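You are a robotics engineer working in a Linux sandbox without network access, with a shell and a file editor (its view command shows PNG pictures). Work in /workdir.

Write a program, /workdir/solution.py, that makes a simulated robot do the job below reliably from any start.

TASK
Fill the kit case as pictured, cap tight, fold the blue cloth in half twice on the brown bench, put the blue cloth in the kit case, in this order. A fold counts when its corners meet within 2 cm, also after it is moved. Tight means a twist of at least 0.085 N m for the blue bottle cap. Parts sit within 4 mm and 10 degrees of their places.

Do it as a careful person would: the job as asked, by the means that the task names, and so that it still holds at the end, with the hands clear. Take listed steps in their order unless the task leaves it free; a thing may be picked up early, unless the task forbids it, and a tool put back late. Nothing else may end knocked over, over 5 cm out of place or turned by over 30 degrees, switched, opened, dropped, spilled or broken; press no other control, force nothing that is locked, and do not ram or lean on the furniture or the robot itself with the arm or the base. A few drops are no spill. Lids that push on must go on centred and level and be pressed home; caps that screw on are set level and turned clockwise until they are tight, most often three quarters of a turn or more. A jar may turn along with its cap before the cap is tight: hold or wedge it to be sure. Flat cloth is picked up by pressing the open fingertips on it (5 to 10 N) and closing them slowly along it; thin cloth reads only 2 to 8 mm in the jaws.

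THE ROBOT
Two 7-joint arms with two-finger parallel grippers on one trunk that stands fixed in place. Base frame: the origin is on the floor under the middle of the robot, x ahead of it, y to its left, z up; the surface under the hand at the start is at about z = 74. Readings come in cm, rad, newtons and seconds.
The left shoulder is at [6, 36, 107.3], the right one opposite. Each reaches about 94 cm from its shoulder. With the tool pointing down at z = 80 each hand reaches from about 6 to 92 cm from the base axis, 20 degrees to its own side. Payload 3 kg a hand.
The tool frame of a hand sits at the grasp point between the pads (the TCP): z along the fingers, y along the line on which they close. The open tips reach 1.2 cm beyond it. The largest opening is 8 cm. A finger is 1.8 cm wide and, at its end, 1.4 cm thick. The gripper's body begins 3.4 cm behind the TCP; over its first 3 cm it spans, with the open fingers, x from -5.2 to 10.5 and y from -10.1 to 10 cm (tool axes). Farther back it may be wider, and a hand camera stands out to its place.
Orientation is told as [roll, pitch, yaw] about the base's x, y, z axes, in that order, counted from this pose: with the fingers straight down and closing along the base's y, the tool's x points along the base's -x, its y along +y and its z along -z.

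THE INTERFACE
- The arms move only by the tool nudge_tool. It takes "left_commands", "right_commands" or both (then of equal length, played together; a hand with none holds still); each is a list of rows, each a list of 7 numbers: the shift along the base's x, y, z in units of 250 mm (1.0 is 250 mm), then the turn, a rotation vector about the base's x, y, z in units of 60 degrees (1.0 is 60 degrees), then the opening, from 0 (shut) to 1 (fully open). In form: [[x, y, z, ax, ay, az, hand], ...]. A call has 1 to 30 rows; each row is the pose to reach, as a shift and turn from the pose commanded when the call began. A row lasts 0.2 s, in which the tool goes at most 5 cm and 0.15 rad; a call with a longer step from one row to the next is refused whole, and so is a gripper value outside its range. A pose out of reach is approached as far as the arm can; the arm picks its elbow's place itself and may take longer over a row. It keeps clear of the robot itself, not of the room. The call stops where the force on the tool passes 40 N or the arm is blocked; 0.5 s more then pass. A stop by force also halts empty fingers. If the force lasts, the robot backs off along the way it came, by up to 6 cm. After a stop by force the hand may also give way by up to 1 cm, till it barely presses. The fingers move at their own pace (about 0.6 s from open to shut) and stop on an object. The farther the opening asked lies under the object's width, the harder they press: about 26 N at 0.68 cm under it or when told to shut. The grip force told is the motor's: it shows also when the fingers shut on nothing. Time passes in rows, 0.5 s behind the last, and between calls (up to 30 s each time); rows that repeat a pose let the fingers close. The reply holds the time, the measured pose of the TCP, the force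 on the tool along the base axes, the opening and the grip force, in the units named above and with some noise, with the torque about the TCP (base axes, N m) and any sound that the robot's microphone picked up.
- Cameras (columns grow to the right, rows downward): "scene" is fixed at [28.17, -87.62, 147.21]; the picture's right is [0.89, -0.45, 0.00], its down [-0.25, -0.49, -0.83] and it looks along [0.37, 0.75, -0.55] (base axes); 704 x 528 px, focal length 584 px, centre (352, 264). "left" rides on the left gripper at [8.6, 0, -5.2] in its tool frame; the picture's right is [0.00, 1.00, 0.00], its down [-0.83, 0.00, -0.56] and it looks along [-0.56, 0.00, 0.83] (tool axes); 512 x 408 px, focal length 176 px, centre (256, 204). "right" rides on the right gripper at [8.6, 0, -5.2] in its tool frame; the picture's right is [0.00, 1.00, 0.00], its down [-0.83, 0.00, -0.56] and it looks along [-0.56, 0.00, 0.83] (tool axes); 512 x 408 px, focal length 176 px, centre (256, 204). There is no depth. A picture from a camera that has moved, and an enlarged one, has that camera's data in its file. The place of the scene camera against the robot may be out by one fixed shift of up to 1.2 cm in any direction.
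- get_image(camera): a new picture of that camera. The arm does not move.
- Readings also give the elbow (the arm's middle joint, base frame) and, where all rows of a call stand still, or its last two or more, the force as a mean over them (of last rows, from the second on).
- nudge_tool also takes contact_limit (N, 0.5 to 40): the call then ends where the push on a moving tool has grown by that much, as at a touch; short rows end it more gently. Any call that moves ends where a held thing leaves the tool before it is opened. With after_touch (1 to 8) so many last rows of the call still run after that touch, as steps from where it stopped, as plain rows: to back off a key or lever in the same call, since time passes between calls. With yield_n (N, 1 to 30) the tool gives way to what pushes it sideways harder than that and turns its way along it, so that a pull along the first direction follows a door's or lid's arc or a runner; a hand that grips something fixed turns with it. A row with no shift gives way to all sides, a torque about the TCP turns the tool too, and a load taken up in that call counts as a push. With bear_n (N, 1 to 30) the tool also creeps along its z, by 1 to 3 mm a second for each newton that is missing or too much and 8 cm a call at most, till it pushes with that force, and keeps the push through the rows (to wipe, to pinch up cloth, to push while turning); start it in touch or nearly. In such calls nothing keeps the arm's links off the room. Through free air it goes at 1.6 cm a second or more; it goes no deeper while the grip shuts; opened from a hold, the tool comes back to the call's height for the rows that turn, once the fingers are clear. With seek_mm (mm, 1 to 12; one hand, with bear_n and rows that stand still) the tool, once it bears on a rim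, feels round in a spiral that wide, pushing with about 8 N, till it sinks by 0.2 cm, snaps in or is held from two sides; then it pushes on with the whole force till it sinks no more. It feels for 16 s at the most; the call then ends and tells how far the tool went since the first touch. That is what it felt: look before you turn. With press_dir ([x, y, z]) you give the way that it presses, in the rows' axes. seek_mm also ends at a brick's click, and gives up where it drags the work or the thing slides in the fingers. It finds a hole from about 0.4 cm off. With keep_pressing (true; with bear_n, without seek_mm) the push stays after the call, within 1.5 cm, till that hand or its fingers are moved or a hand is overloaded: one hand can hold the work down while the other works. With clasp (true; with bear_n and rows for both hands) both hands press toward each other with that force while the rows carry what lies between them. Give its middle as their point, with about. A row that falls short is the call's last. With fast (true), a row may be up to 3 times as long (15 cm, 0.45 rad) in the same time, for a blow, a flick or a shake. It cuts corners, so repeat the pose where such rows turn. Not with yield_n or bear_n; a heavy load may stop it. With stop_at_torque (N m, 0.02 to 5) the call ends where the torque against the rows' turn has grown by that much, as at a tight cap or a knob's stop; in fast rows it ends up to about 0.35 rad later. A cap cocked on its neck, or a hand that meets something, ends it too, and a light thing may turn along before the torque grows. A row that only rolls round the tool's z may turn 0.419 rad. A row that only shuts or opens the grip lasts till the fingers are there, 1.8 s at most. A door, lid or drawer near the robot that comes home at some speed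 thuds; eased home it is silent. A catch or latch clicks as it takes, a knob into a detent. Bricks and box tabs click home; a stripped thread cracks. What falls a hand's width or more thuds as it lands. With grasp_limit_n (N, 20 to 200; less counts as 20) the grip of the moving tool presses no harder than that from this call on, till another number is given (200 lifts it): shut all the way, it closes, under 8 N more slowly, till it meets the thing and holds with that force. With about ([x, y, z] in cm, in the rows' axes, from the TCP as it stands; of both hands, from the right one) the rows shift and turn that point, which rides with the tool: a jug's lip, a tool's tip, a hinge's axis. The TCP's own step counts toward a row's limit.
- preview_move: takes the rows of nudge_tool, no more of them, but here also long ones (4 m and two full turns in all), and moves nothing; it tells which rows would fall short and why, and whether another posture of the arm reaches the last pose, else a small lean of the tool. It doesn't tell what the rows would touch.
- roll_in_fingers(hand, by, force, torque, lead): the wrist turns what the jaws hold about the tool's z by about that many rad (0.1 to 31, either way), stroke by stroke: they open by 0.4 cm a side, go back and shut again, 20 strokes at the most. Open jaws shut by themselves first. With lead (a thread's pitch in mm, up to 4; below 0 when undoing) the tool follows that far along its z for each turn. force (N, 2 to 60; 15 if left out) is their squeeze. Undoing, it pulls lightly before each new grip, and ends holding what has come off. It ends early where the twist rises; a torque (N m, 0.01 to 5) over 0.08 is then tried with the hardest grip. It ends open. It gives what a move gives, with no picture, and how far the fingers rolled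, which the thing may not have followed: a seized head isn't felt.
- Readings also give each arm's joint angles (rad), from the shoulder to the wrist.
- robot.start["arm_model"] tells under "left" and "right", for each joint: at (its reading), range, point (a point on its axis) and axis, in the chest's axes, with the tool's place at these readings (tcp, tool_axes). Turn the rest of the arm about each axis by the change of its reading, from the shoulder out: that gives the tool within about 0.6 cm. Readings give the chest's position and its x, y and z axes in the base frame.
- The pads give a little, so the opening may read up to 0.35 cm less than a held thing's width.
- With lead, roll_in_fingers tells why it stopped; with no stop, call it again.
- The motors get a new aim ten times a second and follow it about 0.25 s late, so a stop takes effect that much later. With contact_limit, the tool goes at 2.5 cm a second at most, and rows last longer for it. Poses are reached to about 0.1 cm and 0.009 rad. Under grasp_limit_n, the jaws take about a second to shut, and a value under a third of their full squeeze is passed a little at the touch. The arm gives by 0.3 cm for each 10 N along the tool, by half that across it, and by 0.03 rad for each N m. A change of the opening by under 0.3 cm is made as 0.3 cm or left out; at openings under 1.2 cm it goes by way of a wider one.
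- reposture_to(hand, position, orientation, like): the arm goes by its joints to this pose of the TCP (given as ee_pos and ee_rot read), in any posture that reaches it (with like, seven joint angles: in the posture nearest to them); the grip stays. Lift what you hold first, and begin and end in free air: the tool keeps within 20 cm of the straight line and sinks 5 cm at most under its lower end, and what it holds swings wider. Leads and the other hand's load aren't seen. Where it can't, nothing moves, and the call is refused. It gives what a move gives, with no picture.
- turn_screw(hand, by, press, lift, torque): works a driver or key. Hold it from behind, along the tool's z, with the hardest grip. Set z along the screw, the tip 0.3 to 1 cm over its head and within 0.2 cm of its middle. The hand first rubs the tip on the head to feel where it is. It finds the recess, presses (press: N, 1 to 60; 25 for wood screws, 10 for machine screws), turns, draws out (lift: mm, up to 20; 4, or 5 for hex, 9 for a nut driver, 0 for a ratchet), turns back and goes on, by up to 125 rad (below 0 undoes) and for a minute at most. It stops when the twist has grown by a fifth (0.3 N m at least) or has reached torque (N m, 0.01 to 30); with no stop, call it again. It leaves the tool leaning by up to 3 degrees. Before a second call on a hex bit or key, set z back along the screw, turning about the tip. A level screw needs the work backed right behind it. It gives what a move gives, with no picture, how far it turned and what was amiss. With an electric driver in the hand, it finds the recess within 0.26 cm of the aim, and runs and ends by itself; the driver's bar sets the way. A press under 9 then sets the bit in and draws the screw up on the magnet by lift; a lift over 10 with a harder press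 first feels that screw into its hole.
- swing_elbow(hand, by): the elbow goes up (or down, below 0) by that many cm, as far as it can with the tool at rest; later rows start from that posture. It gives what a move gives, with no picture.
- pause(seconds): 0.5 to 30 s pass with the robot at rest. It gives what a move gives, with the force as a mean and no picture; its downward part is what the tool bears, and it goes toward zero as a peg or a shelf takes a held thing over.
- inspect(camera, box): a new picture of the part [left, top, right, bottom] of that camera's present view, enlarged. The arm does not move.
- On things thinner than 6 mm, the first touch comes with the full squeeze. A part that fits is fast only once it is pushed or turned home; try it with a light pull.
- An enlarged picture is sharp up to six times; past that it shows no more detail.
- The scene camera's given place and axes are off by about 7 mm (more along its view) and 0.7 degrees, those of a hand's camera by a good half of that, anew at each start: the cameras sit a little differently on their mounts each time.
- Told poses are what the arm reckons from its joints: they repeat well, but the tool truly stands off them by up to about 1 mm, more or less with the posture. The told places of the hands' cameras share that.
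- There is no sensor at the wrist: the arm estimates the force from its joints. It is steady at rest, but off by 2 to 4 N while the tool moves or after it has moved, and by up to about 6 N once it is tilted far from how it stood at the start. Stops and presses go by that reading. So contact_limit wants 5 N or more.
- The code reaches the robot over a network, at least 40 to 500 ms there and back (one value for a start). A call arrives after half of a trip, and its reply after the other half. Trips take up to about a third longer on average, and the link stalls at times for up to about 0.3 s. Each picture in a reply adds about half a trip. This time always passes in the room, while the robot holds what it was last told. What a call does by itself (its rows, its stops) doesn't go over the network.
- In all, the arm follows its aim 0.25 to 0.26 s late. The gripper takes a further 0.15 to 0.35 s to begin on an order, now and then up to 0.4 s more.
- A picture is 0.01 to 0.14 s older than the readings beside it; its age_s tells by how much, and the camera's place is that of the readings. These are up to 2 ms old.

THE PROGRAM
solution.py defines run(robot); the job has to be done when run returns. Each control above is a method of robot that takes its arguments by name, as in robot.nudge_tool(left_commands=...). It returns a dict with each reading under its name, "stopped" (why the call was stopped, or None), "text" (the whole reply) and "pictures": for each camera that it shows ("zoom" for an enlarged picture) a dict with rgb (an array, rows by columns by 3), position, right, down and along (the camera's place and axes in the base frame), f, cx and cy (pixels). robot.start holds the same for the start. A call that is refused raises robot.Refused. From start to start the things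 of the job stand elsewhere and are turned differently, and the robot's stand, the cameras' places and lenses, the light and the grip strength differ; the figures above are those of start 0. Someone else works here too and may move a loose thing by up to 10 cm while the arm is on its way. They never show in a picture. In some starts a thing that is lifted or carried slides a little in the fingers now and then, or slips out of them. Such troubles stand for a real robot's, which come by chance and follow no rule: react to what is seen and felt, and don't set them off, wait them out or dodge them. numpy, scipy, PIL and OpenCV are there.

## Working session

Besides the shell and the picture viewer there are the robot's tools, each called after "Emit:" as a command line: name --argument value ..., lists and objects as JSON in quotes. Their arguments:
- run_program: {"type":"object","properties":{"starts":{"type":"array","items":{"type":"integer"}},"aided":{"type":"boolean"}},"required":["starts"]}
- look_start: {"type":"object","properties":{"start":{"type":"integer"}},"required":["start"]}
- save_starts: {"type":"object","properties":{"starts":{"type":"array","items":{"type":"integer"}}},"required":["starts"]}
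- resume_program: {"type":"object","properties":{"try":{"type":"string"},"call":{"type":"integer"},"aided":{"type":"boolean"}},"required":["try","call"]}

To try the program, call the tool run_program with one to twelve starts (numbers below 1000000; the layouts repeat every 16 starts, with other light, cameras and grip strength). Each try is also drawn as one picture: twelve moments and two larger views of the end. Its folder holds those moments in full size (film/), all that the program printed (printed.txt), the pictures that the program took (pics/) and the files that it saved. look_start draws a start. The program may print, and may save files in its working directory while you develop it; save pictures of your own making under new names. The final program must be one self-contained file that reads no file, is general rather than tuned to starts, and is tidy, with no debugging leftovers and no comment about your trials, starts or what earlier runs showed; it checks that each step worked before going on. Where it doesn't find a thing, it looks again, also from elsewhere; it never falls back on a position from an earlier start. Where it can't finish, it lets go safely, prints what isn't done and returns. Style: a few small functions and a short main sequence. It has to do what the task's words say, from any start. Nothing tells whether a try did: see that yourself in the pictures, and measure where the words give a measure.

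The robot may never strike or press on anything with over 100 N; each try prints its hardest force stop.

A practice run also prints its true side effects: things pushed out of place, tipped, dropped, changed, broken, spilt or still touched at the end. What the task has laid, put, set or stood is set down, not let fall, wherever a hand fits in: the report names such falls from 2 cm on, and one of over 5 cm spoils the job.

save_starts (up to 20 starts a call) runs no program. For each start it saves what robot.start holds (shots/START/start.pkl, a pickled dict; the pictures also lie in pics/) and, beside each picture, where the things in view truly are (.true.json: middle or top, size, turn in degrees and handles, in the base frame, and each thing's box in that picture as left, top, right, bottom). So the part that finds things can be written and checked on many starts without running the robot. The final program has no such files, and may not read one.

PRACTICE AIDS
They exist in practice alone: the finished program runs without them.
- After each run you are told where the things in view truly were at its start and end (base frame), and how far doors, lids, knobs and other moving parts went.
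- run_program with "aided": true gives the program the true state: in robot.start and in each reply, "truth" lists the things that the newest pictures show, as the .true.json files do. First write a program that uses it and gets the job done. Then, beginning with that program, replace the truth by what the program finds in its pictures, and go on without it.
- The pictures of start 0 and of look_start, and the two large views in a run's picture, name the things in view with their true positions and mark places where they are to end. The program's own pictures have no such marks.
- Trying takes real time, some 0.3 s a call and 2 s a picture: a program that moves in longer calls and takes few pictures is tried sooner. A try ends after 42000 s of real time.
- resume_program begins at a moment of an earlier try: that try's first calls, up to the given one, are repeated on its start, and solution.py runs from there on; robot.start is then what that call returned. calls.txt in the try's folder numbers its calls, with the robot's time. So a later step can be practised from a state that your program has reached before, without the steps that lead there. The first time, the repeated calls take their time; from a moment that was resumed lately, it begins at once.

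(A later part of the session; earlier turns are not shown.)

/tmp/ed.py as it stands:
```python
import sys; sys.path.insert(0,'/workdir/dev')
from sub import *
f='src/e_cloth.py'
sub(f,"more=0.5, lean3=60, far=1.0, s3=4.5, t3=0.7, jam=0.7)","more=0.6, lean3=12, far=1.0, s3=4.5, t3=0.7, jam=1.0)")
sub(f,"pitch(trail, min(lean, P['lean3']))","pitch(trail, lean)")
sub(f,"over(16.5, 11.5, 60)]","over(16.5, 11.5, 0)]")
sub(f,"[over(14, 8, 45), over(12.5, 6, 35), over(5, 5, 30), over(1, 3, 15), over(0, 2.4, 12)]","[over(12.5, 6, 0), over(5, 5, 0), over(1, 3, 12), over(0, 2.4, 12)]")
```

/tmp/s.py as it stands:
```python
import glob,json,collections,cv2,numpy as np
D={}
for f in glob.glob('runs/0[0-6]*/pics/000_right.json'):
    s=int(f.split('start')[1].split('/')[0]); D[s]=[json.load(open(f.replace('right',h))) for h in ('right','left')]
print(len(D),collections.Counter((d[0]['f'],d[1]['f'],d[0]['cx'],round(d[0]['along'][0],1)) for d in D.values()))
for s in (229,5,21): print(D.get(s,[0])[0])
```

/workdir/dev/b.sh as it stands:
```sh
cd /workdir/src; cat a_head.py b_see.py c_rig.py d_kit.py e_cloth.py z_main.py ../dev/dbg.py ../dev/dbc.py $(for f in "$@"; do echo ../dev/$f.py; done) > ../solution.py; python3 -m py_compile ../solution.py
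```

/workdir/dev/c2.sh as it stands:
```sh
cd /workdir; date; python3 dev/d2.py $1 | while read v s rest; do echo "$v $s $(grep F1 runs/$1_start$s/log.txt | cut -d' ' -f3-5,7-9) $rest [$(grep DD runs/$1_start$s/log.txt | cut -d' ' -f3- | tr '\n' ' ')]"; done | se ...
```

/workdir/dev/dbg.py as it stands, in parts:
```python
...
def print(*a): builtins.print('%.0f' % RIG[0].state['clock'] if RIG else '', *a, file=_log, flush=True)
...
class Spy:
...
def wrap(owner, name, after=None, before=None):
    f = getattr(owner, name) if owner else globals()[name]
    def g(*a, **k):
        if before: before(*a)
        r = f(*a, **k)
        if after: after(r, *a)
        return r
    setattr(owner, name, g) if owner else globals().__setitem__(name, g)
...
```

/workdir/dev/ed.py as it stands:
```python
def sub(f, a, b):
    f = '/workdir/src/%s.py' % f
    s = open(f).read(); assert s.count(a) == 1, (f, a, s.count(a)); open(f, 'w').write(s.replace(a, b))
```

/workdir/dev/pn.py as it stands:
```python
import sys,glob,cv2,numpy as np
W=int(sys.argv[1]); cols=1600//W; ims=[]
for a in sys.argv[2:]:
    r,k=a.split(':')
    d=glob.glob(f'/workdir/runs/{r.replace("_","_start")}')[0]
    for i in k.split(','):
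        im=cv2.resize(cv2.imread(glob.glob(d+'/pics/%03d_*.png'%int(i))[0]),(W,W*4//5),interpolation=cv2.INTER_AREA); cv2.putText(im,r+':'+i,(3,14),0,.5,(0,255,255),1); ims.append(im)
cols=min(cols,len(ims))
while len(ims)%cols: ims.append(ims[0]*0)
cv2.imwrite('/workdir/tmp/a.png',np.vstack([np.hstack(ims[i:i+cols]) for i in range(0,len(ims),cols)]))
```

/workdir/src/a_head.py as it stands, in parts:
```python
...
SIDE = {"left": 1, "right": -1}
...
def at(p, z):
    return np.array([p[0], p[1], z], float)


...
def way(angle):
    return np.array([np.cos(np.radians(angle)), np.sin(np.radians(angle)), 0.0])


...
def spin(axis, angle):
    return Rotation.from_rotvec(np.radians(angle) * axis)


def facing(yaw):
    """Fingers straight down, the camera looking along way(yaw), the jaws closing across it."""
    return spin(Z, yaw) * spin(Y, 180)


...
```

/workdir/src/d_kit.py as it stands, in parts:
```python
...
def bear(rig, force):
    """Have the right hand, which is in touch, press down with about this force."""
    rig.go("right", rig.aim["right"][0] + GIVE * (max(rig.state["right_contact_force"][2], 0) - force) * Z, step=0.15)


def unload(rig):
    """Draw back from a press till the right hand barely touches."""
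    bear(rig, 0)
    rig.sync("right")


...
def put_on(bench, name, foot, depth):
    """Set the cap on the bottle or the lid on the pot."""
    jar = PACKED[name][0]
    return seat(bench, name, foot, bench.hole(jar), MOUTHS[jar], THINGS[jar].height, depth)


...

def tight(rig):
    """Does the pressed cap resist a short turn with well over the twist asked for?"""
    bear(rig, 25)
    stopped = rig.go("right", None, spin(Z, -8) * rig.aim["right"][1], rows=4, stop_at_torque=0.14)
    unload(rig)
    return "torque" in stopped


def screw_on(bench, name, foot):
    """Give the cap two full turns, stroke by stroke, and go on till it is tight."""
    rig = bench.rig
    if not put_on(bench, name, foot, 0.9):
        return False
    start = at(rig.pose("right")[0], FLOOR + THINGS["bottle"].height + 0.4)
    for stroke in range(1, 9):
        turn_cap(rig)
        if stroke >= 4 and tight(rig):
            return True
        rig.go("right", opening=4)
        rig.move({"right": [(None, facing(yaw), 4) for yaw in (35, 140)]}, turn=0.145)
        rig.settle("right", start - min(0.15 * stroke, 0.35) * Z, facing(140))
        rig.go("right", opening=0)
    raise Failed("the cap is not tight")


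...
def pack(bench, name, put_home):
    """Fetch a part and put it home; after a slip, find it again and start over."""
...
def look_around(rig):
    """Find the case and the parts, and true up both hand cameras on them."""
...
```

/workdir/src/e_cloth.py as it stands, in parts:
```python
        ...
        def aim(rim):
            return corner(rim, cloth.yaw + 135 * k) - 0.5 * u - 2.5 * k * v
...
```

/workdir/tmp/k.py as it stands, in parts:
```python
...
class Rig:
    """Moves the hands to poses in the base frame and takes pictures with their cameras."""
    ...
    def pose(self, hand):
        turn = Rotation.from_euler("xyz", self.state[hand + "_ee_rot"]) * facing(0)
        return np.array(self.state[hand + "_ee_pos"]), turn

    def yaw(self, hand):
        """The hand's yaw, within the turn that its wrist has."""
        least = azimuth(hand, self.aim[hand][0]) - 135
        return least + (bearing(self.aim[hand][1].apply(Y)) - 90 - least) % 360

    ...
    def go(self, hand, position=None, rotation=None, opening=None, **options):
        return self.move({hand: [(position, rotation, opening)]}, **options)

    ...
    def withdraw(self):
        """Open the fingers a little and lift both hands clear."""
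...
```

Emit:
run_program --starts '[390,49,51,56,57,60,61,62]' --aided true

```text
start 390: the program ran to its end; ended at 556 s after 271 calls; force stops 0; side effects: none; picture: runs/223_start390/film.png
truly, at the start (base frame, cm): silver dip bottle middle [42.4, 17.3, 77.6], turned 95.0 degrees; red polish pot middle [47.6, 25.9, 76.1], turned 19.0 degrees; round brush middle [65.8, 28.8, 79.2], turned 113.0 degrees; blue bottle cap middle [33.7, 19.5, 74.8], turned 112.0 degrees; white pot lid middle [74.7, 17.6, 74.5], turned -156.0 degrees; blue cloth middle [42.4, -1.1, 74.0], its own corners [[26.3, 14.2, 74.1], [27.2, -16.0, 74.1], [57.5, -15.8, 74.1], [56.7, 14.5, 74.1]], 100% lying open; brown bench top [59.0, -2.0, 74.0], turned -90.0 degrees; kit case top [41.0, -32.0, 74.4], turned -90.0 degrees; care kit leaflet middle [77.3, -9.7, 87.3], turned -85.0 degrees; brush block middle [65.8, 28.8, 75.2], turned -67.0 degrees; kit case middle [44.0, -32.0, 75.5], turned -90.0 degrees
truly, at the end (base frame, cm): silver dip bottle middle [54.8, -25.5, 78.0], turned -131.0 degrees; red polish pot middle [54.7, -32.8, 76.5], turned 33.0 degrees; round brush middle [54.6, -39.2, 79.1], turned 106.0 degrees; blue bottle cap middle [54.8, -25.5, 81.0], turned 50.0 degrees; white pot lid middle [54.7, -32.8, 78.5], turned -64.0 degrees; blue cloth middle [42.4, -1.1, 74.0], its own corners [[26.3, 14.2, 74.1], [27.2, -16.0, 74.1], [57.5, -15.8, 74.1], [56.7, 14.5, 74.1]], 100% lying open; brown bench top [59.0, -2.0, 74.0], turned -90.0 degrees; kit case top [41.2, -32.1, 74.4], turned -90.0 degrees; kit case middle [44.2, -32.1, 75.5], turned -90.0 degrees; care kit leaflet middle [77.3, -9.7, 87.3], turned -85.0 degrees; brush block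 middle [65.8, 28.8, 75.2], turned -67.0 degrees

start 49: the program ran to its end; ended at 523 s after 329 calls; force stops 0; side effects: none; picture: runs/223_start49/film.png
truly, at the start (base frame, cm): silver dip bottle middle [55.4, 30.1, 77.6], turned 78.0 degrees; red polish pot middle [65.5, 22.0, 76.1], turned 85.0 degrees; round brush middle [71.9, 18.4, 79.2], turned 70.0 degrees; blue bottle cap middle [52.2, 22.5, 74.8], turned 43.0 degrees; white pot lid middle [76.3, 31.2, 74.5], turned -166.0 degrees; blue cloth middle [60.6, -1.2, 74.0], its own corners [[44.3, 13.9, 74.1], [45.5, -16.3, 74.1], [75.9, -15.7, 74.1], [74.7, 14.5, 74.1]], 100% lying open; brown bench top [79.0, -2.0, 74.0], turned -90.0 degrees; kit case top [61.0, -32.0, 74.4], turned -90.0 degrees; kit case middle [64.0, -32.0, 75.5], turned -90.0 degrees; brush block middle [71.9, 18.4, 75.2], turned -110.0 degrees
truly, at the end (base frame, cm): silver dip bottle middle [74.7, -25.4, 78.0], turned -163.0 degrees; red polish pot middle [74.8, -32.5, 76.5], turned 116.0 degrees; round brush middle [74.6, -38.9, 79.1], turned 86.0 degrees; blue bottle cap middle [74.7, -25.4, 81.0], turned 19.0 degrees; white pot lid middle [74.8, -32.5, 78.5], turned -160.0 degrees; blue cloth middle [60.6, -1.2, 74.0], its own corners [[44.3, 13.9, 74.1], [45.5, -16.3, 74.1], [75.9, -15.7, 74.1], [74.7, 14.5, 74.1]], 100% lying open; brown bench top [79.0, -2.0, 74.0], turned -90.0 degrees; kit case top [61.2, -31.9, 74.4], turned -90.0 degrees; kit case middle [64.2, -31.9, 75.5], turned -90.0 degrees; care kit leaflet middle [99.2, -2.7, 87.3], turned -89.0 degrees

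start 51: the program ran to its end; ended at 649 s after 292 calls; force stops 0; side effects: none; picture: runs/223_start51/film.png
truly, at the start (base frame, cm): silver dip bottle middle [39.7, 26.0, 77.6], turned 147.0 degrees; red polish pot middle [69.7, 16.2, 76.2], turned 85.0 degrees; round brush middle [51.9, 34.2, 79.2], turned 119.0 degrees; blue bottle cap middle [64.9, 40.7, 74.8], turned 70.0 degrees; white pot lid middle [40.7, 39.1, 74.5], turned 68.0 degrees; blue cloth middle [57.2, 5.3, 74.0], its own corners [[40.7, 20.2, 74.1], [42.4, -10.1, 74.1], [72.7, -9.0, 74.1], [71.1, 21.2, 74.1]], 100% lying open; brown bench top [64.0, 3.0, 74.0], turned -90.0 degrees; care kit leaflet middle [83.7, -9.0, 87.3], turned -94.0 degrees; kit case middle [49.0, -27.0, 75.5], turned -90.0 degrees; brush block middle [51.9, 34.2, 75.2], turned -61.0 degrees
truly, at the end (base frame, cm): silver dip bottle middle [59.7, -20.6, 78.0], turned -98.0 degrees; red polish pot middle [59.6, -27.6, 76.5], turned 112.0 degrees; round brush middle [59.6, -34.1, 79.1], turned 119.0 degrees; blue bottle cap middle [59.7, -20.6, 81.0], turned -11.0 degrees; white pot lid middle [59.6, -27.6, 78.5], turned 59.0 degrees; blue cloth middle [57.2, 5.3, 74.0], its own corners [[40.8, 20.0, 74.1], [42.4, -10.1, 74.1], [72.7, -9.0, 74.1], [71.1, 21.2, 74.1]], 100% lying open; brown bench top [64.0, 3.0, 74.0], turned -90.0 degrees; kit case top [46.1, -27.1, 74.4], turned -90.0 degrees; kit case middle [49.1, -27.1, 75.5], turned -90.0 degrees; care kit leaflet middle [83.7, -9.0, 87.3], turned -94.0 degrees; brush block middle [51.9, 34.3, 75.2], turned -61.0 degrees

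start 56: the program ran to its end; ended at 527 s after 295 calls; force stops 0; side effects: none; picture: runs/223_start56/film.png
truly, at the start (base frame, cm): silver dip bottle middle [47.5, 26.4, 77.6], turned -97.0 degrees; red polish pot middle [53.3, 19.0, 76.1], turned 121.0 degrees; round brush middle [74.3, 18.1, 79.2], turned 71.0 degrees; blue bottle cap middle [42.1, 16.7, 74.8], turned 82.0 degrees; white pot lid middle [69.8, 35.3, 74.5], turned 95.0 degrees; blue cloth middle [56.9, -2.9, 74.0], its own corners [[41.0, 12.6, 74.1], [41.5, -17.7, 74.1], [71.9, -17.8, 74.1], [71.4, 12.5, 74.1]], 100% lying open; brown bench top [69.0, -2.0, 74.0], turned -90.0 degrees; kit case top [51.0, -32.0, 74.4], turned -90.0 degrees; kit case middle [54.0, -32.0, 75.5], turned -90.0 degrees; care kit leaflet middle [87.7, -13.6, 87.3], turned -102.0 degrees; brush block middle [74.3, 18.1, 75.2], turned -109.0 degrees
truly, at the end (base frame, cm): silver dip bottle middle [64.5, -25.5, 78.0], turned 24.0 degrees; red polish pot middle [64.7, -32.6, 76.5], turned 141.0 degrees; round brush middle [64.5, -39.0, 79.1], turned 75.0 degrees; blue bottle cap middle [64.5, -25.5, 81.0], turned 56.0 degrees; white pot lid middle [64.7, -32.6, 78.5], turned 89.0 degrees; blue cloth middle [56.9, -2.9, 74.0], its own corners [[41.0, 12.3, 74.1], [41.5, -17.7, 74.1], [71.9, -17.8, 74.1], [71.3, 12.5, 74.1]], 100% lying open; brown bench top [69.0, -2.0, 74.0], turned -90.0 degrees; kit case top [51.2, -32.0, 74.4], turned -90.0 degrees; kit case middle [54.2, -32.0, 75.5], turned -90.0 degrees; care kit leaflet middle [87.7, -13.6, 87.3], turned -102.0 degrees

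start 57: the program ran to its end; ended at 607 s after 303 calls; force stops 0; side effects: none; picture: runs/223_start57/film.png
truly, at the start (base frame, cm): silver dip bottle middle [47.3, 23.5, 77.6], turned 160.0 degrees; red polish pot middle [38.3, 24.5, 76.1], turned -163.0 degrees; round brush middle [71.7, 18.7, 79.2], turned 104.0 degrees; blue bottle cap middle [56.7, 24.3, 74.8], turned -17.0 degrees; white pot lid middle [64.1, 21.4, 74.5], turned -71.0 degrees; blue cloth middle [57.1, -3.5, 74.0], its own corners [[39.9, 10.6, 74.1], [43.0, -19.5, 74.1], [73.3, -17.0, 74.1], [70.2, 13.1, 74.1]], 100% lying open; brown bench top [69.0, -2.0, 74.0], turned -90.0 degrees; kit case top [51.0, -32.0, 74.4], turned -90.0 degrees; kit case middle [54.0, -32.0, 75.5], turned -90.0 degrees; brush block middle [71.7, 18.7, 75.2], turned -76.0 degrees; care kit leaflet middle [88.0, 1.0, 87.3], turned -89.0 degrees
truly, at the end (base frame, cm): silver dip bottle middle [64.7, -25.5, 78.0], turned -107.0 degrees; red polish pot middle [64.7, -32.6, 76.5], turned -170.0 degrees; round brush middle [64.6, -39.1, 79.1], turned 109.0 degrees; blue bottle cap middle [64.7, -25.5, 81.0], turned -2.0 degrees; white pot lid middle [64.7, -32.6, 78.5], turned 6.0 degrees; blue cloth middle [57.1, -3.5, 74.0], its own corners [[39.9, 10.6, 74.1], [43.0, -19.5, 74.1], [73.3, -17.0, 74.1], [70.2, 13.1, 74.1]], 100% lying open; brown bench top [69.0, -2.0, 74.0], turned -90.0 degrees; kit case top [51.2, -32.0, 74.4], turned -90.0 degrees; kit case middle [54.2, -32.1, 75.5], turned -90.0 degrees; care kit leaflet middle [88.0, 1.0, 87.3], turned -89.0 degrees

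start 60: the program ran to its end; ended at 706 s after 397 calls; force stops 0; side effects: none; picture: runs/223_start60/film.png
truly, at the start (base frame, cm): silver dip bottle middle [64.6, 27.9, 77.6], turned -18.0 degrees; red polish pot middle [48.7, 21.5, 76.1], turned 161.0 degrees; round brush middle [70.7, 20.5, 79.2], turned 67.0 degrees; blue bottle cap middle [58.5, 32.6, 74.8], turned -101.0 degrees; white pot lid middle [44.9, 28.4, 74.5], turned -148.0 degrees; blue cloth middle [49.7, -7.0, 74.0], its own corners [[31.3, 5.4, 74.1], [37.2, -24.3, 74.1], [67.1, -18.9, 74.1], [61.2, 10.8, 74.1]], 100% lying open; brown bench top [64.0, -7.0, 74.0], turned -90.0 degrees; kit case top [46.0, -37.0, 74.4], turned -90.0 degrees; care kit leaflet middle [84.4, -12.3, 87.3], turned -87.0 degrees; kit case middle [49.0, -37.0, 75.5], turned -90.0 degrees; brush block middle [70.7, 20.5, 75.2], turned -113.0 degrees
truly, at the end (base frame, cm): silver dip bottle middle [59.7, -30.5, 78.0], turned -120.0 degrees; red polish pot middle [59.5, -37.7, 76.5], turned -180.0 degrees; round brush middle [59.5, -44.2, 79.1], turned 66.0 degrees; blue bottle cap middle [59.7, -30.5, 81.0], turned -21.0 degrees; white pot lid middle [59.5, -37.7, 78.5], turned -138.0 degrees; blue cloth middle [49.7, -7.0, 74.0], its own corners [[31.3, 5.4, 74.1], [37.2, -24.3, 74.1], [67.1, -18.9, 74.1], [61.2, 10.8, 74.1]], 100% lying open; brown bench top [64.0, -7.0, 74.0], turned -90.0 degrees; kit case top [46.1, -37.1, 74.4], turned -90.0 degrees; kit case middle [49.1, -37.1, 75.5], turned -90.0 degrees; care kit leaflet middle [84.4, -12.3, 87.3], turned -87.0 degrees

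start 61: the program ran to its end; ended at 679 s after 337 calls; force stops 1, the hardest at 70 N; side effects: none; picture: runs/223_start61/film.png
truly, at the start (base frame, cm): silver dip bottle middle [49.0, 33.4, 77.6], turned 43.0 degrees; red polish pot middle [53.9, 23.8, 76.1], turned -135.0 degrees; round brush middle [63.9, 19.2, 79.2], turned 95.0 degrees; blue bottle cap middle [47.2, 21.2, 74.8], turned 39.0 degrees; white pot lid middle [64.5, 34.8, 74.5], turned 169.0 degrees; blue cloth middle [57.0, -3.2, 74.0], its own corners [[39.2, 10.2, 74.1], [43.6, -19.8, 74.1], [73.7, -16.0, 74.1], [69.4, 13.9, 74.1]], 100% lying open; brown bench top [69.0, -2.0, 74.0], turned -90.0 degrees; kit case top [51.0, -32.0, 74.4], turned -90.0 degrees; brush block middle [63.9, 19.2, 75.2], turned -85.0 degrees; kit case middle [54.0, -32.0, 75.5], turned -90.0 degrees
truly, at the end (base frame, cm): silver dip bottle middle [64.7, -25.5, 78.0], turned 164.0 degrees; red polish pot middle [64.5, -32.8, 76.5], turned -129.0 degrees; round brush middle [64.5, -39.2, 79.1], turned 100.0 degrees; blue bottle cap middle [64.7, -25.5, 81.0], turned 40.0 degrees; white pot lid middle [64.5, -32.8, 78.5], turned 161.0 degrees; blue cloth middle [57.0, -3.2, 74.0], its own corners [[39.2, 10.2, 74.1], [43.6, -19.8, 74.1], [73.7, -16.0, 74.1], [69.4, 13.9, 74.1]], 100% lying open; brown bench top [69.0, -2.0, 74.0], turned -90.0 degrees; kit case top [51.1, -32.0, 74.4], turned -90.0 degrees; kit case middle [54.1, -32.1, 75.5], turned -90.0 degrees; care kit leaflet middle [88.5, 1.6, 87.3], turned -79.0 degrees

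start 62: the program ran to its end; ended at 525 s after 299 calls; force stops 1, the hardest at 40 N; side effects: none; picture: runs/223_start62/film.png
truly, at the start (base frame, cm): silver dip bottle middle [62.8, 29.0, 77.6], turned -15.0 degrees; red polish pot middle [58.5, 36.8, 76.1], turned 176.0 degrees; round brush middle [51.1, 27.1, 79.2], turned 98.0 degrees; blue bottle cap middle [31.4, 29.9, 74.8], turned -59.0 degrees; white pot lid middle [40.1, 24.7, 74.5], turned -43.0 degrees; blue cloth middle [43.3, 0.8, 74.0], its own corners [[28.4, 17.2, 74.1], [27.0, -13.0, 74.1], [57.3, -15.0, 74.1], [58.7, 15.2, 74.1]], 100% lying open; brown bench top [54.0, -2.0, 74.0], turned -90.0 degrees; kit case top [36.0, -32.0, 74.4], turned -90.0 degrees; care kit leaflet middle [70.1, -4.0, 87.3], turned -90.0 degrees; brush block middle [51.1, 27.1, 75.2], turned -82.0 degrees; kit case middle [39.0, -32.0, 75.5], turned -90.0 degrees
truly, at the end (base frame, cm): silver dip bottle middle [49.6, -25.6, 78.0], turned 121.0 degrees; red polish pot middle [49.6, -32.7, 76.5], turned 171.0 degrees; round brush middle [49.6, -39.1, 79.1], turned 85.0 degrees; blue bottle cap middle [49.6, -25.6, 81.0], turned -139.0 degrees; white pot lid middle [49.6, -32.7, 78.5], turned -20.0 degrees; blue cloth middle [43.3, 0.8, 74.0], its own corners [[28.4, 17.2, 74.1], [27.0, -13.0, 74.1], [57.3, -15.0, 74.1], [58.7, 15.2, 74.1]], 100% lying open; brown bench top [54.0, -2.0, 74.0], turned -90.0 degrees; kit case top [36.1, -32.1, 74.4], turned -90.0 degrees; kit case middle [39.1, -32.1, 75.5], turned -90.0 degrees; care kit leaflet middle [70.1, -4.0, 87.3], turned -90.0 degrees; brush block middle [51.1, 27.1, 75.2], turned -82.0 degrees
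```

```bash
cd /workdir && grep -H -E "tight|passed|FAILED|SEAT|brush [1-9]|top [5-9]" runs/223_*/log.txt | sed 's/runs.223_start//; s/.log.txt//' | cut -c1-230; grep -B4 -A4 passed runs/223_start61/log.txt runs/223_start62/log.txt | sed 's/runs.223_start//; s/.log.txt//' | grep -v ROUTE | cut -c1-150
```

```text
390:87 ROUTE bottle [[42, 17, 78], [44, 12, 78], [45, 7, 78], [47, 1, 78], [48, -4, 78], [50, -9, 78], [51, -15, 78], [53, -20, 81], [54, -25, 81]] top 7.4 brush -0.0
390:131 ROUTE bottle [[42, 17, 78], [44, 12, 78], [45, 7, 78], [47, 1, 78], [48, -4, 78], [50, -9, 78], [51, -15, 78], [53, -20, 81], [54, -26, 81]] top 7.4 brush -0.0
390:190 ROUTE cap [[34, 19, 76], [39, 16, 76], [44, 12, 76], [49, 8, 76], [51, 3, 76], [52, -3, 76], [53, -9, 76], [53, -15, 79], [54, -21, 84]] top 9.6 brush -0.0
390:314 ROUTE pot [[48, 26, 76], [48, 20, 76], [49, 15, 76], [50, 9, 76], [50, 3, 76], [51, -2, 76], [52, -8, 76], [52, -14, 78], [53, -19, 82], [54, -25, 84], [54, -31, 84]] top 9.6 brush -0.0
390:376 ROUTE lid [[75, 18, 79], [70, 18, 80], [64, 19, 79], [59, 20, 80], [54, 21, 77], [49, 22, 76], [44, 23, 76], [39, 24, 76]] top 6.1 brush 1.8
390:419 ROUTE lid [[37, 24, 76], [39, 19, 76], [40, 13, 76], [42, 8, 76], [44, 2, 76], [45, -3, 76], [47, -9, 76], [49, -14, 78], [51, -20, 82], [52, -25, 84], [54, -31, 82]] top 9.6 brush -0.0
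390:480 ROUTE brush [[66, 29, 81], [58, 42, 78], [53, 39, 78], [48, 34, 78], [43, 30, 78], [39, 25, 78]] top 7.0 brush -0.0
390:519 ROUTE brush [[37, 24, 78], [36, 18, 78], [36, 12, 78], [35, 5, 78], [35, -1, 78], [36, -6, 78], [39, -12, 78], [42, -17, 80], [45, -22, 82], [48, -27, 82], [51, -32, 82], [54, -37, 82]] top 7.5 brush -0.0
49:75 ROUTE bottle [[55, 30, 78], [56, 25, 80], [57, 20, 78]] top 6.5 brush -0.0
49:109 ROUTE bottle [[58, 17, 78], [63, 13, 78], [66, 9, 78], [68, 3, 78], [69, -2, 78], [70, -8, 78], [71, -13, 78], [73, -18, 81], [74, -24, 81]] top 7.4 brush -0.0
49:150 ROUTE cap [[52, 23, 76], [57, 19, 76], [61, 15, 76], [66, 11, 76], [70, 7, 76], [71, 1, 76], [72, -5, 76], [72, -10, 76], [73, -16, 79], [74, -22, 84]] top 9.6 brush -0.0
49:290 ROUTE pot [[56, 17, 76], [53, 10, 76], [51, 3, 76], [54, -2, 76], [57, -7, 76], [60, -12, 76], [64, -16, 77], [67, -21, 81], [70, -26, 84], [73, -31, 82]] top 9.6 brush -0.0
49:371 ROUTE lid [[56, 17, 76], [53, 10, 76], [51, 3, 76], [54, -2, 76], [57, -7, 76], [60, -12, 76], [64, -16, 77], [67, -21, 81], [70, -26, 84], [73, -31, 82]] top 9.6 brush -0.0
49:419 ROUTE brush [[72, 18, 81], [68, 5, 78], [63, 10, 78], [58, 15, 78]] top 7.0 brush -0.0
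49:453 ROUTE brush [[56, 17, 78], [56, 11, 78], [57, 5, 78], [58, 0, 78], [58, -6, 78], [61, -11, 78], [63, -17, 80], [66, -22, 82], [69, -27, 82], [71, -32, 82], [74, -37, 82]] top 9.6 brush -0.0
49:515   SEAT brush True 8 [83.27 83.29 80.86] [-0.02 -0.06] 0.98
51:110 ROUTE bottle [[40, 26, 78], [42, 21, 78], [44, 16, 78], [46, 11, 78], [49, 5, 78], [51, 0, 78], [53, -5, 78], [55, -10, 78], [57, -15, 81], [59, -20, 81]] top 7.4 brush -0.0
51:173 ROUTE cap [[65, 41, 77], [64, 33, 80], [63, 26, 77], [57, 26, 80], [51, 25, 80], [45, 24, 77]] top 6.0 brush -0.0
51:220 ROUTE cap [[45, 24, 76], [47, 19, 76], [49, 13, 76], [50, 8, 76], [52, 3, 76], [54, -3, 76], [55, -8, 78], [57, -13, 81], [59, -19, 84]] top 9.6 brush -0.0
51:403 ROUTE pot [[45, 24, 76], [43, 17, 76], [40, 11, 76], [38, 4, 76], [37, -2, 76], [42, -7, 76], [46, -12, 77], [50, -16, 79], [54, -21, 84], [58, -26, 82]] top 9.6 brush -0.0
51:500 ROUTE lid [[45, 24, 76], [43, 18, 76], [41, 11, 76], [38, 5, 76], [37, -1, 76], [41, -6, 76], [45, -11, 77], [49, -15, 79], [53, -20, 82], [57, -24, 84]] top 9.6 brush -0.0
51:561 ROUTE brush [[52, 34, 81], [40, 37, 78], [43, 29, 78]] top 7.0 brush -0.0
51:605 ROUTE brush [[45, 24, 78], [44, 18, 78], [43, 12, 78], [42, 6, 78], [41, 0, 78], [43, -5, 78], [46, -10, 80], [49, -16, 82], [52, -21, 82], [55, -26, 82], [58, -31, 82]] top 7.5 brush -0.0
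56:93 ROUTE bottle [[47, 26, 78], [47, 20, 80], [46, 14, 80], [49, 9, 78], [51, 4, 78], [53, -1, 78], [56, -7, 78], [58, -12, 78], [60, -17, 80], [63, -22, 81]] top 7.4 brush -0.0
56:145 ROUTE cap [[42, 17, 76], [48, 14, 76], [55, 11, 76], [61, 8, 76], [64, 3, 76], [64, -3, 76], [64, -9, 76], [64, -15, 79], [64, -21, 84]] top 9.6 brush -0.0
56:262 ROUTE pot [[53, 19, 76], [51, 13, 76], [48, 6, 76], [45, 0, 76], [44, -6, 76], [48, -11, 76], [52, -16, 77], [56, -21, 81], [59, -26, 84], [63, -31, 82]] top 9.6 brush -0.0
56:353 ROUTE lid [[47, 16, 76], [46, 10, 76], [46, 4, 76], [45, -2, 76], [46, -8, 76], [49, -13, 76], [53, -17, 79], [56, -22, 81], [60, -26, 84], [63, -31, 82]] top 9.6 brush -0.0
56:409 ROUTE brush [[74, 18, 81], [68, 28, 78], [63, 25, 78], [58, 22, 78], [52, 19, 78], [47, 16, 78]] top 7.0 brush -0.0
56:447 ROUTE brush [[47, 16, 78], [44, 9, 78], [41, 2, 78], [44, -3, 78], [46, -8, 78], [49, -13, 78], [52, -18, 82], [55, -23, 82], [58, -28, 82], [61, -32, 82], [64, -37, 82]] top 7.5 brush -0.0
56:518   SEAT brush True 8 [83.26 83.35 80.97] [-0.03 -0.03] 0.99
57:155 ROUTE cap [[57, 24, 79], [55, 21, 80], [54, 18, 80], [53, 15, 79]] top 6.0 brush -0.0
57:200 ROUTE cap [[53, 15, 76], [54, 10, 76], [56, 4, 76], [57, -1, 76], [59, -6, 76], [60, -11, 76], [62, -17, 79], [63, -22, 84]] top 9.6 brush -0.0
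57:318 ROUTE pot [[38, 24, 76], [39, 18, 77], [39, 12, 76], [39, 6, 76], [40, 0, 76], [42, -5, 76], [46, -10, 76], [49, -14, 76], [53, -19, 79], [57, -23, 82], [61, -28, 84], [64, -33, 81]] top 9.6 brush -0.0
57:422 ROUTE lid [[60, 30, 76], [58, 27, 76], [57, 23, 77], [55, 19, 80], [53, 15, 79]] top 6.1 brush -0.0
57:468 ROUTE lid [[53, 15, 76], [50, 8, 76], [47, 2, 76], [44, -4, 76], [45, -10, 76], [49, -15, 76], [53, -20, 79], [58, -25, 82], [62, -29, 84]] top 9.6 brush -0.0
57:544 ROUTE brush [[72, 19, 81], [68, 8, 78], [62, 10, 78], [56, 12, 78], [51, 14, 78]] top 7.0 brush 0.7
57:579 ROUTE brush [[47, 15, 78], [48, 9, 78], [48, 3, 78], [49, -2, 78], [49, -8, 78], [52, -13, 78], [54, -19, 82], [57, -24, 82], [59, -29, 84], [62, -34, 82], [64, -39, 82]] top 9.6 brush -0.0
60:113 ROUTE bottle [[42, 10, 78], [47, 6, 78], [51, 2, 78], [52, -4, 78], [54, -9, 78], [55, -14, 78], [57, -20, 78], [58, -25, 81], [59, -31, 81]] top 7.4 brush -0.0
60:155 ROUTE bottle [[43, 10, 78], [48, 6, 78], [51, 1, 78], [53, -4, 78], [54, -9, 78], [55, -15, 78], [57, -20, 78], [58, -25, 81], [59, -30, 81]] top 7.4 brush -0.0
60:281 ROUTE cap [[42, 10, 76], [47, 6, 76], [51, 2, 76], [52, -4, 76], [54, -9, 76], [55, -14, 76], [57, -20, 78], [58, -25, 82], [59, -31, 84]] top 9.6 brush -0.0
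60:377   tight False [ 59.61 -30.69  81.61]
60:426 ROUTE pot [[49, 21, 76], [46, 15, 76], [44, 9, 76], [41, 3, 76], [39, -3, 76], [41, -9, 76], [44, -14, 76], [47, -19, 76], [51, -24, 79], [54, -29, 84], [57, -34, 84]] top 9.6 brush -0.0
60:467 ROUTE pot [[48, 19, 76], [45, 12, 76], [43, 6, 76], [40, 0, 76], [38, -6, 76], [41, -11, 76], [44, -16, 76], [48, -21, 77], [51, -26, 81], [55, -31, 84], [58, -36, 82]] top 9.6 brush -0.0
60:512 ROUTE lid [[45, 28, 76], [43, 22, 76], [41, 16, 76], [39, 9, 76], [37, 3, 76], [37, -3, 76], [41, -8, 76], [44, -13, 76], [47, -19, 76], [51, -24, 79], [54, -29, 84], [57, -34, 84]] top 9.6 brush -0.0
60:569 ROUTE brush [[71, 21, 81], [61, 31, 78], [57, 28, 78], [53, 23, 78], [49, 18, 78], [45, 13, 78]] top 7.0 brush -0.0
60:607 ROUTE brush [[42, 10, 78], [42, 4, 78], [43, -2, 78], [44, -7, 78], [44, -13, 78], [47, -18, 78], [49, -23, 82], [52, -29, 82], [54, -34, 84], [57, -39, 82], [59, -44, 82]] top 9.6 brush -0.0
60:692   SEAT brush True 10 [83.33 83.34 80.93] [0.02 0.02] 0.98
61:123 ROUTE bottle [[42, 29, 78], [44, 24, 80], [46, 18, 80], [48, 13, 78], [51, 8, 78], [53, 3, 78], [55, -3, 78], [57, -8, 78], [59, -13, 78], [62, -18, 81], [64, -24, 81]] top 7.4 brush -0.0
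61:178 ROUTE cap [[47, 21, 76], [50, 17, 76], [54, 12, 76], [57, 7, 76], [59, 2, 76], [60, -3, 76], [61, -9, 76], [62, -14, 78], [63, -20, 82], [64, -25, 84]] top 9.6 brush -0.0
61:272 STOP #125 stopped in row 26 (right hand): the force on the tool passed its limit at 70 N (the readings are from after the stop); the command
61:355 ROUTE pot [[46, 15, 76], [43, 8, 76], [41, 1, 76], [44, -4, 76], [48, -9, 76], [51, -13, 76], [54, -18, 79], [58, -23, 82], [61, -28, 84], [64, -32, 81]] top 9.6 brush -0.0
61:413   SEAT pot True 5 [80.56 80.7  78.47] [ 0.06 -0.14] 0.62
61:486 ROUTE lid [[46, 15, 76], [43, 8, 76], [41, 1, 76], [44, -4, 76], [48, -9, 76], [51, -13, 76], [54, -18, 79], [58, -23, 82], [61, -28, 84], [64, -33, 81]] top 9.6 brush -0.0
61:529   SEAT lid True 4 [79.82 80.12 79.57] [ 0.02 -0.06] 0.86
61:575 ROUTE brush [[64, 19, 81], [62, 5, 78], [56, 9, 78], [50, 12, 78]] top 7.0 brush -0.0
61:616 ROUTE brush [[46, 15, 78], [46, 9, 78], [47, 3, 78], [48, -2, 78], [48, -8, 78], [51, -13, 78], [54, -19, 82], [56, -24, 82], [59, -29, 82], [62, -34, 82], [64, -39, 82]] top 7.5 brush -0.0
61:665   SEAT brush True 4 [83.78 83.78 81.45] [ 0.13 -0.05] 0.99
62:64 ROUTE bottle [[63, 29, 79], [54, 40, 81], [49, 38, 78], [45, 34, 78], [40, 30, 80], [36, 25, 80], [31, 21, 78]] top 6.7 brush 1.2
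62:74 STOP #45 stopped in row 5 (left hand): the force on the tool passed its limit at 40 N (the readings are from after the stop); the commanded
62:101 ROUTE bottle [[31, 21, 78], [33, 16, 78], [35, 11, 78], [37, 5, 78], [39, 0, 78], [41, -5, 78], [43, -10, 78], [45, -15, 78], [47, -20, 81], [49, -25, 81]] top 7.4 brush -0.0
62:193 ROUTE cap [[27, 39, 76], [29, 33, 76], [31, 28, 76], [33, 23, 76], [35, 17, 76], [37, 12, 76], [38, 7, 76], [40, 1, 76], [42, -4, 76], [44, -9, 76], [46, -15, 78], [48, -20, 82], [49, -26, 84]] top 9.6 brush -0.0
62:350 ROUTE pot [[35, 33, 76], [33, 27, 76], [31, 20, 76], [29, 14, 76], [27, 8, 76], [27, 2, 76], [31, -3, 76], [34, -9, 76], [37, -14, 76], [41, -19, 79], [44, -24, 84], [47, -29, 84]] top 9.6 brush -0.0
62:400 ROUTE lid [[40, 25, 76], [37, 19, 76], [35, 12, 76], [32, 6, 76], [29, 0, 76], [32, -5, 76], [35, -10, 76], [38, -15, 77], [42, -21, 81], [45, -26, 84], [48, -31, 82]] top 9.6 brush -0.0
62:462 ROUTE brush [[51, 27, 81], [43, 35, 78], [40, 30, 78], [36, 26, 78], [32, 21, 78]] top 7.0 brush -0.0
62:497 ROUTE brush [[32, 21, 78], [31, 15, 78], [31, 9, 78], [30, 3, 78], [30, -3, 78], [31, -9, 78], [34, -14, 78], [37, -19, 82], [40, -24, 82], [43, -29, 82], [46, -34, 82], [49, -39, 82]] top 7.5 brush -0.0
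61-146   seat bottle True 1 [78.84] [ 0.02 -0.11] 0.41
61-166 locate #76 right cap [-0.06 -0.  ] 29 
61-200   seat cap True 1 [82.15] [ 0.03 -0.18] 1.14
61:272 STOP #125 stopped in row 26 (right hand): the force on the tool passed its limit at 70 N (the readings are from after the stop); the command
61-300 locate #136 left pot [0.08 0.02] 5 
61-341 locate #156 right pot [-0.07 -0.07] 71 
--
62-51 mount [-0.013, -0.171, -0.163, -0.02, -0.014, -0.119] grey [100.0, 100.0, 98.0]
62-54 locate #34 left bottle [-0.09  0.01] -32 
62:74 STOP #45 stopped in row 5 (left hand): the force on the tool passed its limit at 40 N (the readings are from after the stop); the commanded
62-92 locate #51 right bottle [ 0.05 -0.05] 86 
62-117   seat bottle True 1 [78.84] [0.12 0.  ] 0.69
62-136 locate #75 right cap [-0.02 -0.04] 88 
```

```bash
cd /workdir && cat > dev/q1.py <<'EOF'


def run(robot):
    rig = Rig.__new__(Rig); rig.robot = Spy(robot); rig.state = robot.start; RIG.append(rig); rig.sounds = ""
    rig.aim = {hand: (*rig.pose(hand), 0 if hand == 'right' else 8) for hand in SIDE}
    def show(tag): s = rig.state; print(tag, np.array(s['right_ee_pos']), int(rig.yaw('right')), np.array(s['right_contact_force']), np.array(s['right_moment']), s['right_width'], s['right_finger_force'])
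    show('start'); print(rig.state['right_joint angles'])
    rig.robot.inspect(camera="right", box=[206, 180, 306, 260]); print(TRUTH['cap'], TRUTH['bottle'])
    unload(rig); rig.go("right", opening=4); rig.go("right", rig.aim["right"][0] + 4 * Z)
    rig.go("right", at(rig.aim["right"][0] - 8 * way(-70), 86), opening=8)
    rig.go("right", at(rig.aim["right"][0], 78))
    rig.robot.inspect(camera="right", box=[206, 0, 306, 80])
EOF
sh dev/b.sh q1
```

```text
(no output)
```

Emit:
resume_program --try "223_start61" --call 125 --aided true

```text
start 61: the program ran to its end; ended at 287 s after 7 calls; force stops 2, the hardest at 70 N; side effects: kit case is still touched; picture: runs/224_start61/film.png
truly, at the start (base frame, cm): silver dip bottle middle [49.0, 33.4, 77.6], turned 43.0 degrees; red polish pot middle [53.9, 23.8, 76.1], turned -135.0 degrees; round brush middle [63.9, 19.2, 79.2], turned 95.0 degrees; blue bottle cap middle [47.2, 21.2, 74.8], turned 39.0 degrees; white pot lid middle [64.5, 34.8, 74.5], turned 169.0 degrees; blue cloth middle [57.0, -3.2, 74.0], its own corners [[39.2, 10.2, 74.1], [43.6, -19.8, 74.1], [73.7, -16.0, 74.1], [69.4, 13.9, 74.1]], 100% lying open; brown bench top [69.0, -2.0, 74.0], turned -90.0 degrees; kit case top [51.0, -32.0, 74.4], turned -90.0 degrees; brush block middle [63.9, 19.2, 75.2], turned -85.0 degrees; kit case middle [54.0, -32.0, 75.5], turned -90.0 degrees
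truly, at the end (base frame, cm): silver dip bottle middle [64.7, -25.5, 78.0], turned 168.0 degrees; red polish pot middle [53.9, 23.8, 76.1], turned -135.0 degrees; round brush middle [63.9, 19.2, 79.2], turned 95.0 degrees; blue bottle cap middle [64.7, -25.5, 81.1], turned 45.0 degrees; white pot lid middle [64.5, 34.8, 74.5], turned 169.0 degrees; blue cloth middle [57.0, -3.2, 74.0], its own corners [[39.2, 10.2, 74.1], [43.6, -19.8, 74.1], [73.7, -16.0, 74.1], [69.4, 13.9, 74.1]], 100% lying open; brown bench top [69.0, -2.0, 74.0], turned -90.0 degrees; kit case top [51.1, -32.0, 74.4], turned -90.0 degrees; kit case middle [54.1, -32.0, 75.5], turned -90.0 degrees; care kit leaflet middle [88.5, 1.6, 87.3], turned -79.0 degrees; brush block middle [63.9, 19.2, 75.2], turned -85.0 degrees
```

```bash
cd /workdir && cat runs/224_*/log.txt | cut -c1-420; ls runs/224_start61/pics | grep png; python3 dev/pn.py 640 224_61:$(ls runs/224_start61/pics | grep zoom.png | cut -c1-3 | tail -2 | paste -sd,)
```

```text
278 start [ 64.65 -25.55  81.57] -55 [-0.7 -0.8  4. ] [ 0.13 -0.06 -0.02] 2.42 26.0
278 [0.14, 0.534, 0.037, 2.046, -0.047, 0.555, 1.171]
278 {'name': 'blue bottle cap', 'centre': [64.7, -25.5, 81.1], 'size': [2.5, 2.5, 1.6], 'yaw': 45.0, 'tilt': 1, 'foot_top_z': [80.2, 81.9]} {'name': 'silver dip bottle', 'centre': [64.6, -25.5, 78.0], 'size': [3.5, 3.4, 7.2], 'yaw': 168.0, 'tilt': 1, 'foot_top_z': [74.4, 81.7]}
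284 STOP #6 stopped in row 2 (right hand): the force on the tool passed its limit at 62 N (the readings are from after the stop); the commande
158_zoom.png
165_zoom.png
```

View /workdir/tmp/a.png

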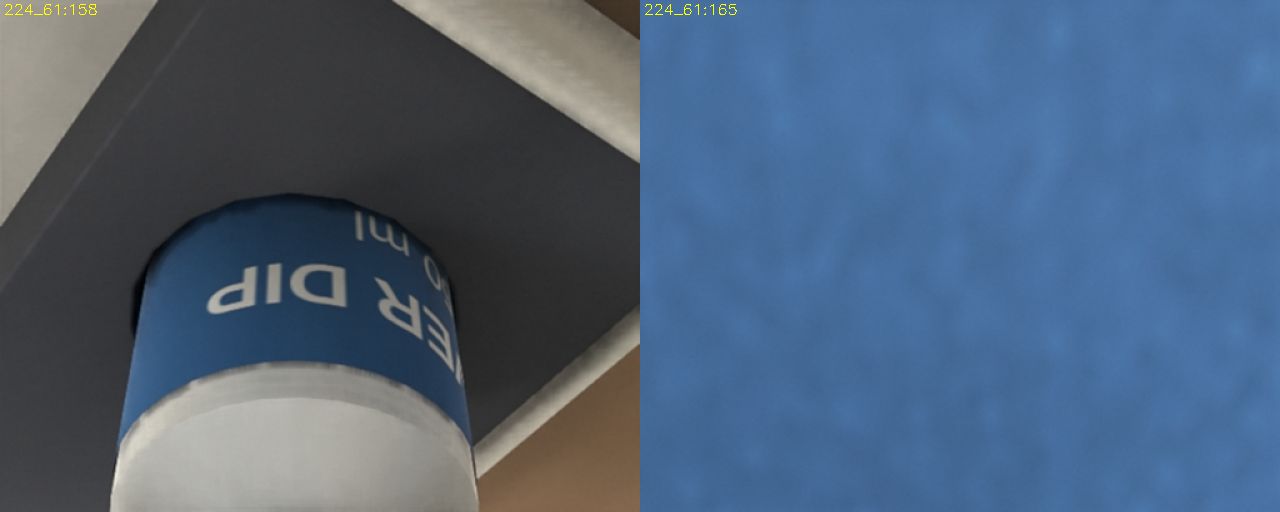

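```bash
cd /workdir && cat > dev/q2.py <<'EOF'
exec(open('dev/ed.py').read())
s = open('src/d_kit.py').read()
a, b = s.index('def tight(rig):'), s.index('    rig = bench.rig\n    if not put_on(bench, name, foot, 0.9)')
sub('d_kit', s[a:b], '''def tight(rig):
    """Does the pressed cap, twice running, resist a short turn with well over the twist asked for?"""
    resisted = 0
    for _ in range(4):
        bear(rig, 25)
        stopped = rig.go("right", None, spin(Z, -8) * rig.aim["right"][1], rows=4, stop_at_torque=0.15)
        unload(rig)
        resisted = resisted + 1 if "torque" in stopped else 0
        if resisted == 2:
            return True
    return False


def screw_on(bench, name, foot):
    """Turn the cap home in strokes till it is tight."""
''')
sub('d_kit', 'if stroke >= 4 and tight(rig)', 'if stroke >= 3 and tight(rig)')
EOF
python3 dev/q2.py; cat > dev/q3.py <<'EOF'

T = []
def _p(r, rig, tracks, options):
    if 'stop_at_torque' in options: T.append(r[15:16] or '-')
wrap(Rig, 'play', _p)
def rel(rig):
    rig.robot.get_image(camera='scene'); return int(TRUTH['cap']['yaw'] - TRUTH['bottle']['yaw']) % 360
N = []
def _tc(r, rig):
    N.append(1); T.append(' %d ' % rel(rig))
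    if len(N) < 3:
        tight(rig); bear(rig, 10); rig.go('right', None, facing(-70)); unload(rig)
wrap(None, 'turn_cap', _tc)
wrap(None, 'screw_on', lambda r, b, *a: print('SCREW', r, ''.join(T), rel(b.rig), b.rig.pose('right')[0], b.rig.state['right_finger_force']), lambda *a: (T.clear(), N.clear()))


def run(robot):
    rig = Rig(robot)
    try:
        bench = look_around(rig)
        pack(bench, 'bottle', insert); pack(bench, 'cap', screw_on); print('KIT DONE')
    except (Failed, robot.Refused) as e: print('FAILED', e)
    rig.withdraw()
EOF
sh dev/b.sh q3
```

```text
(no output)
```

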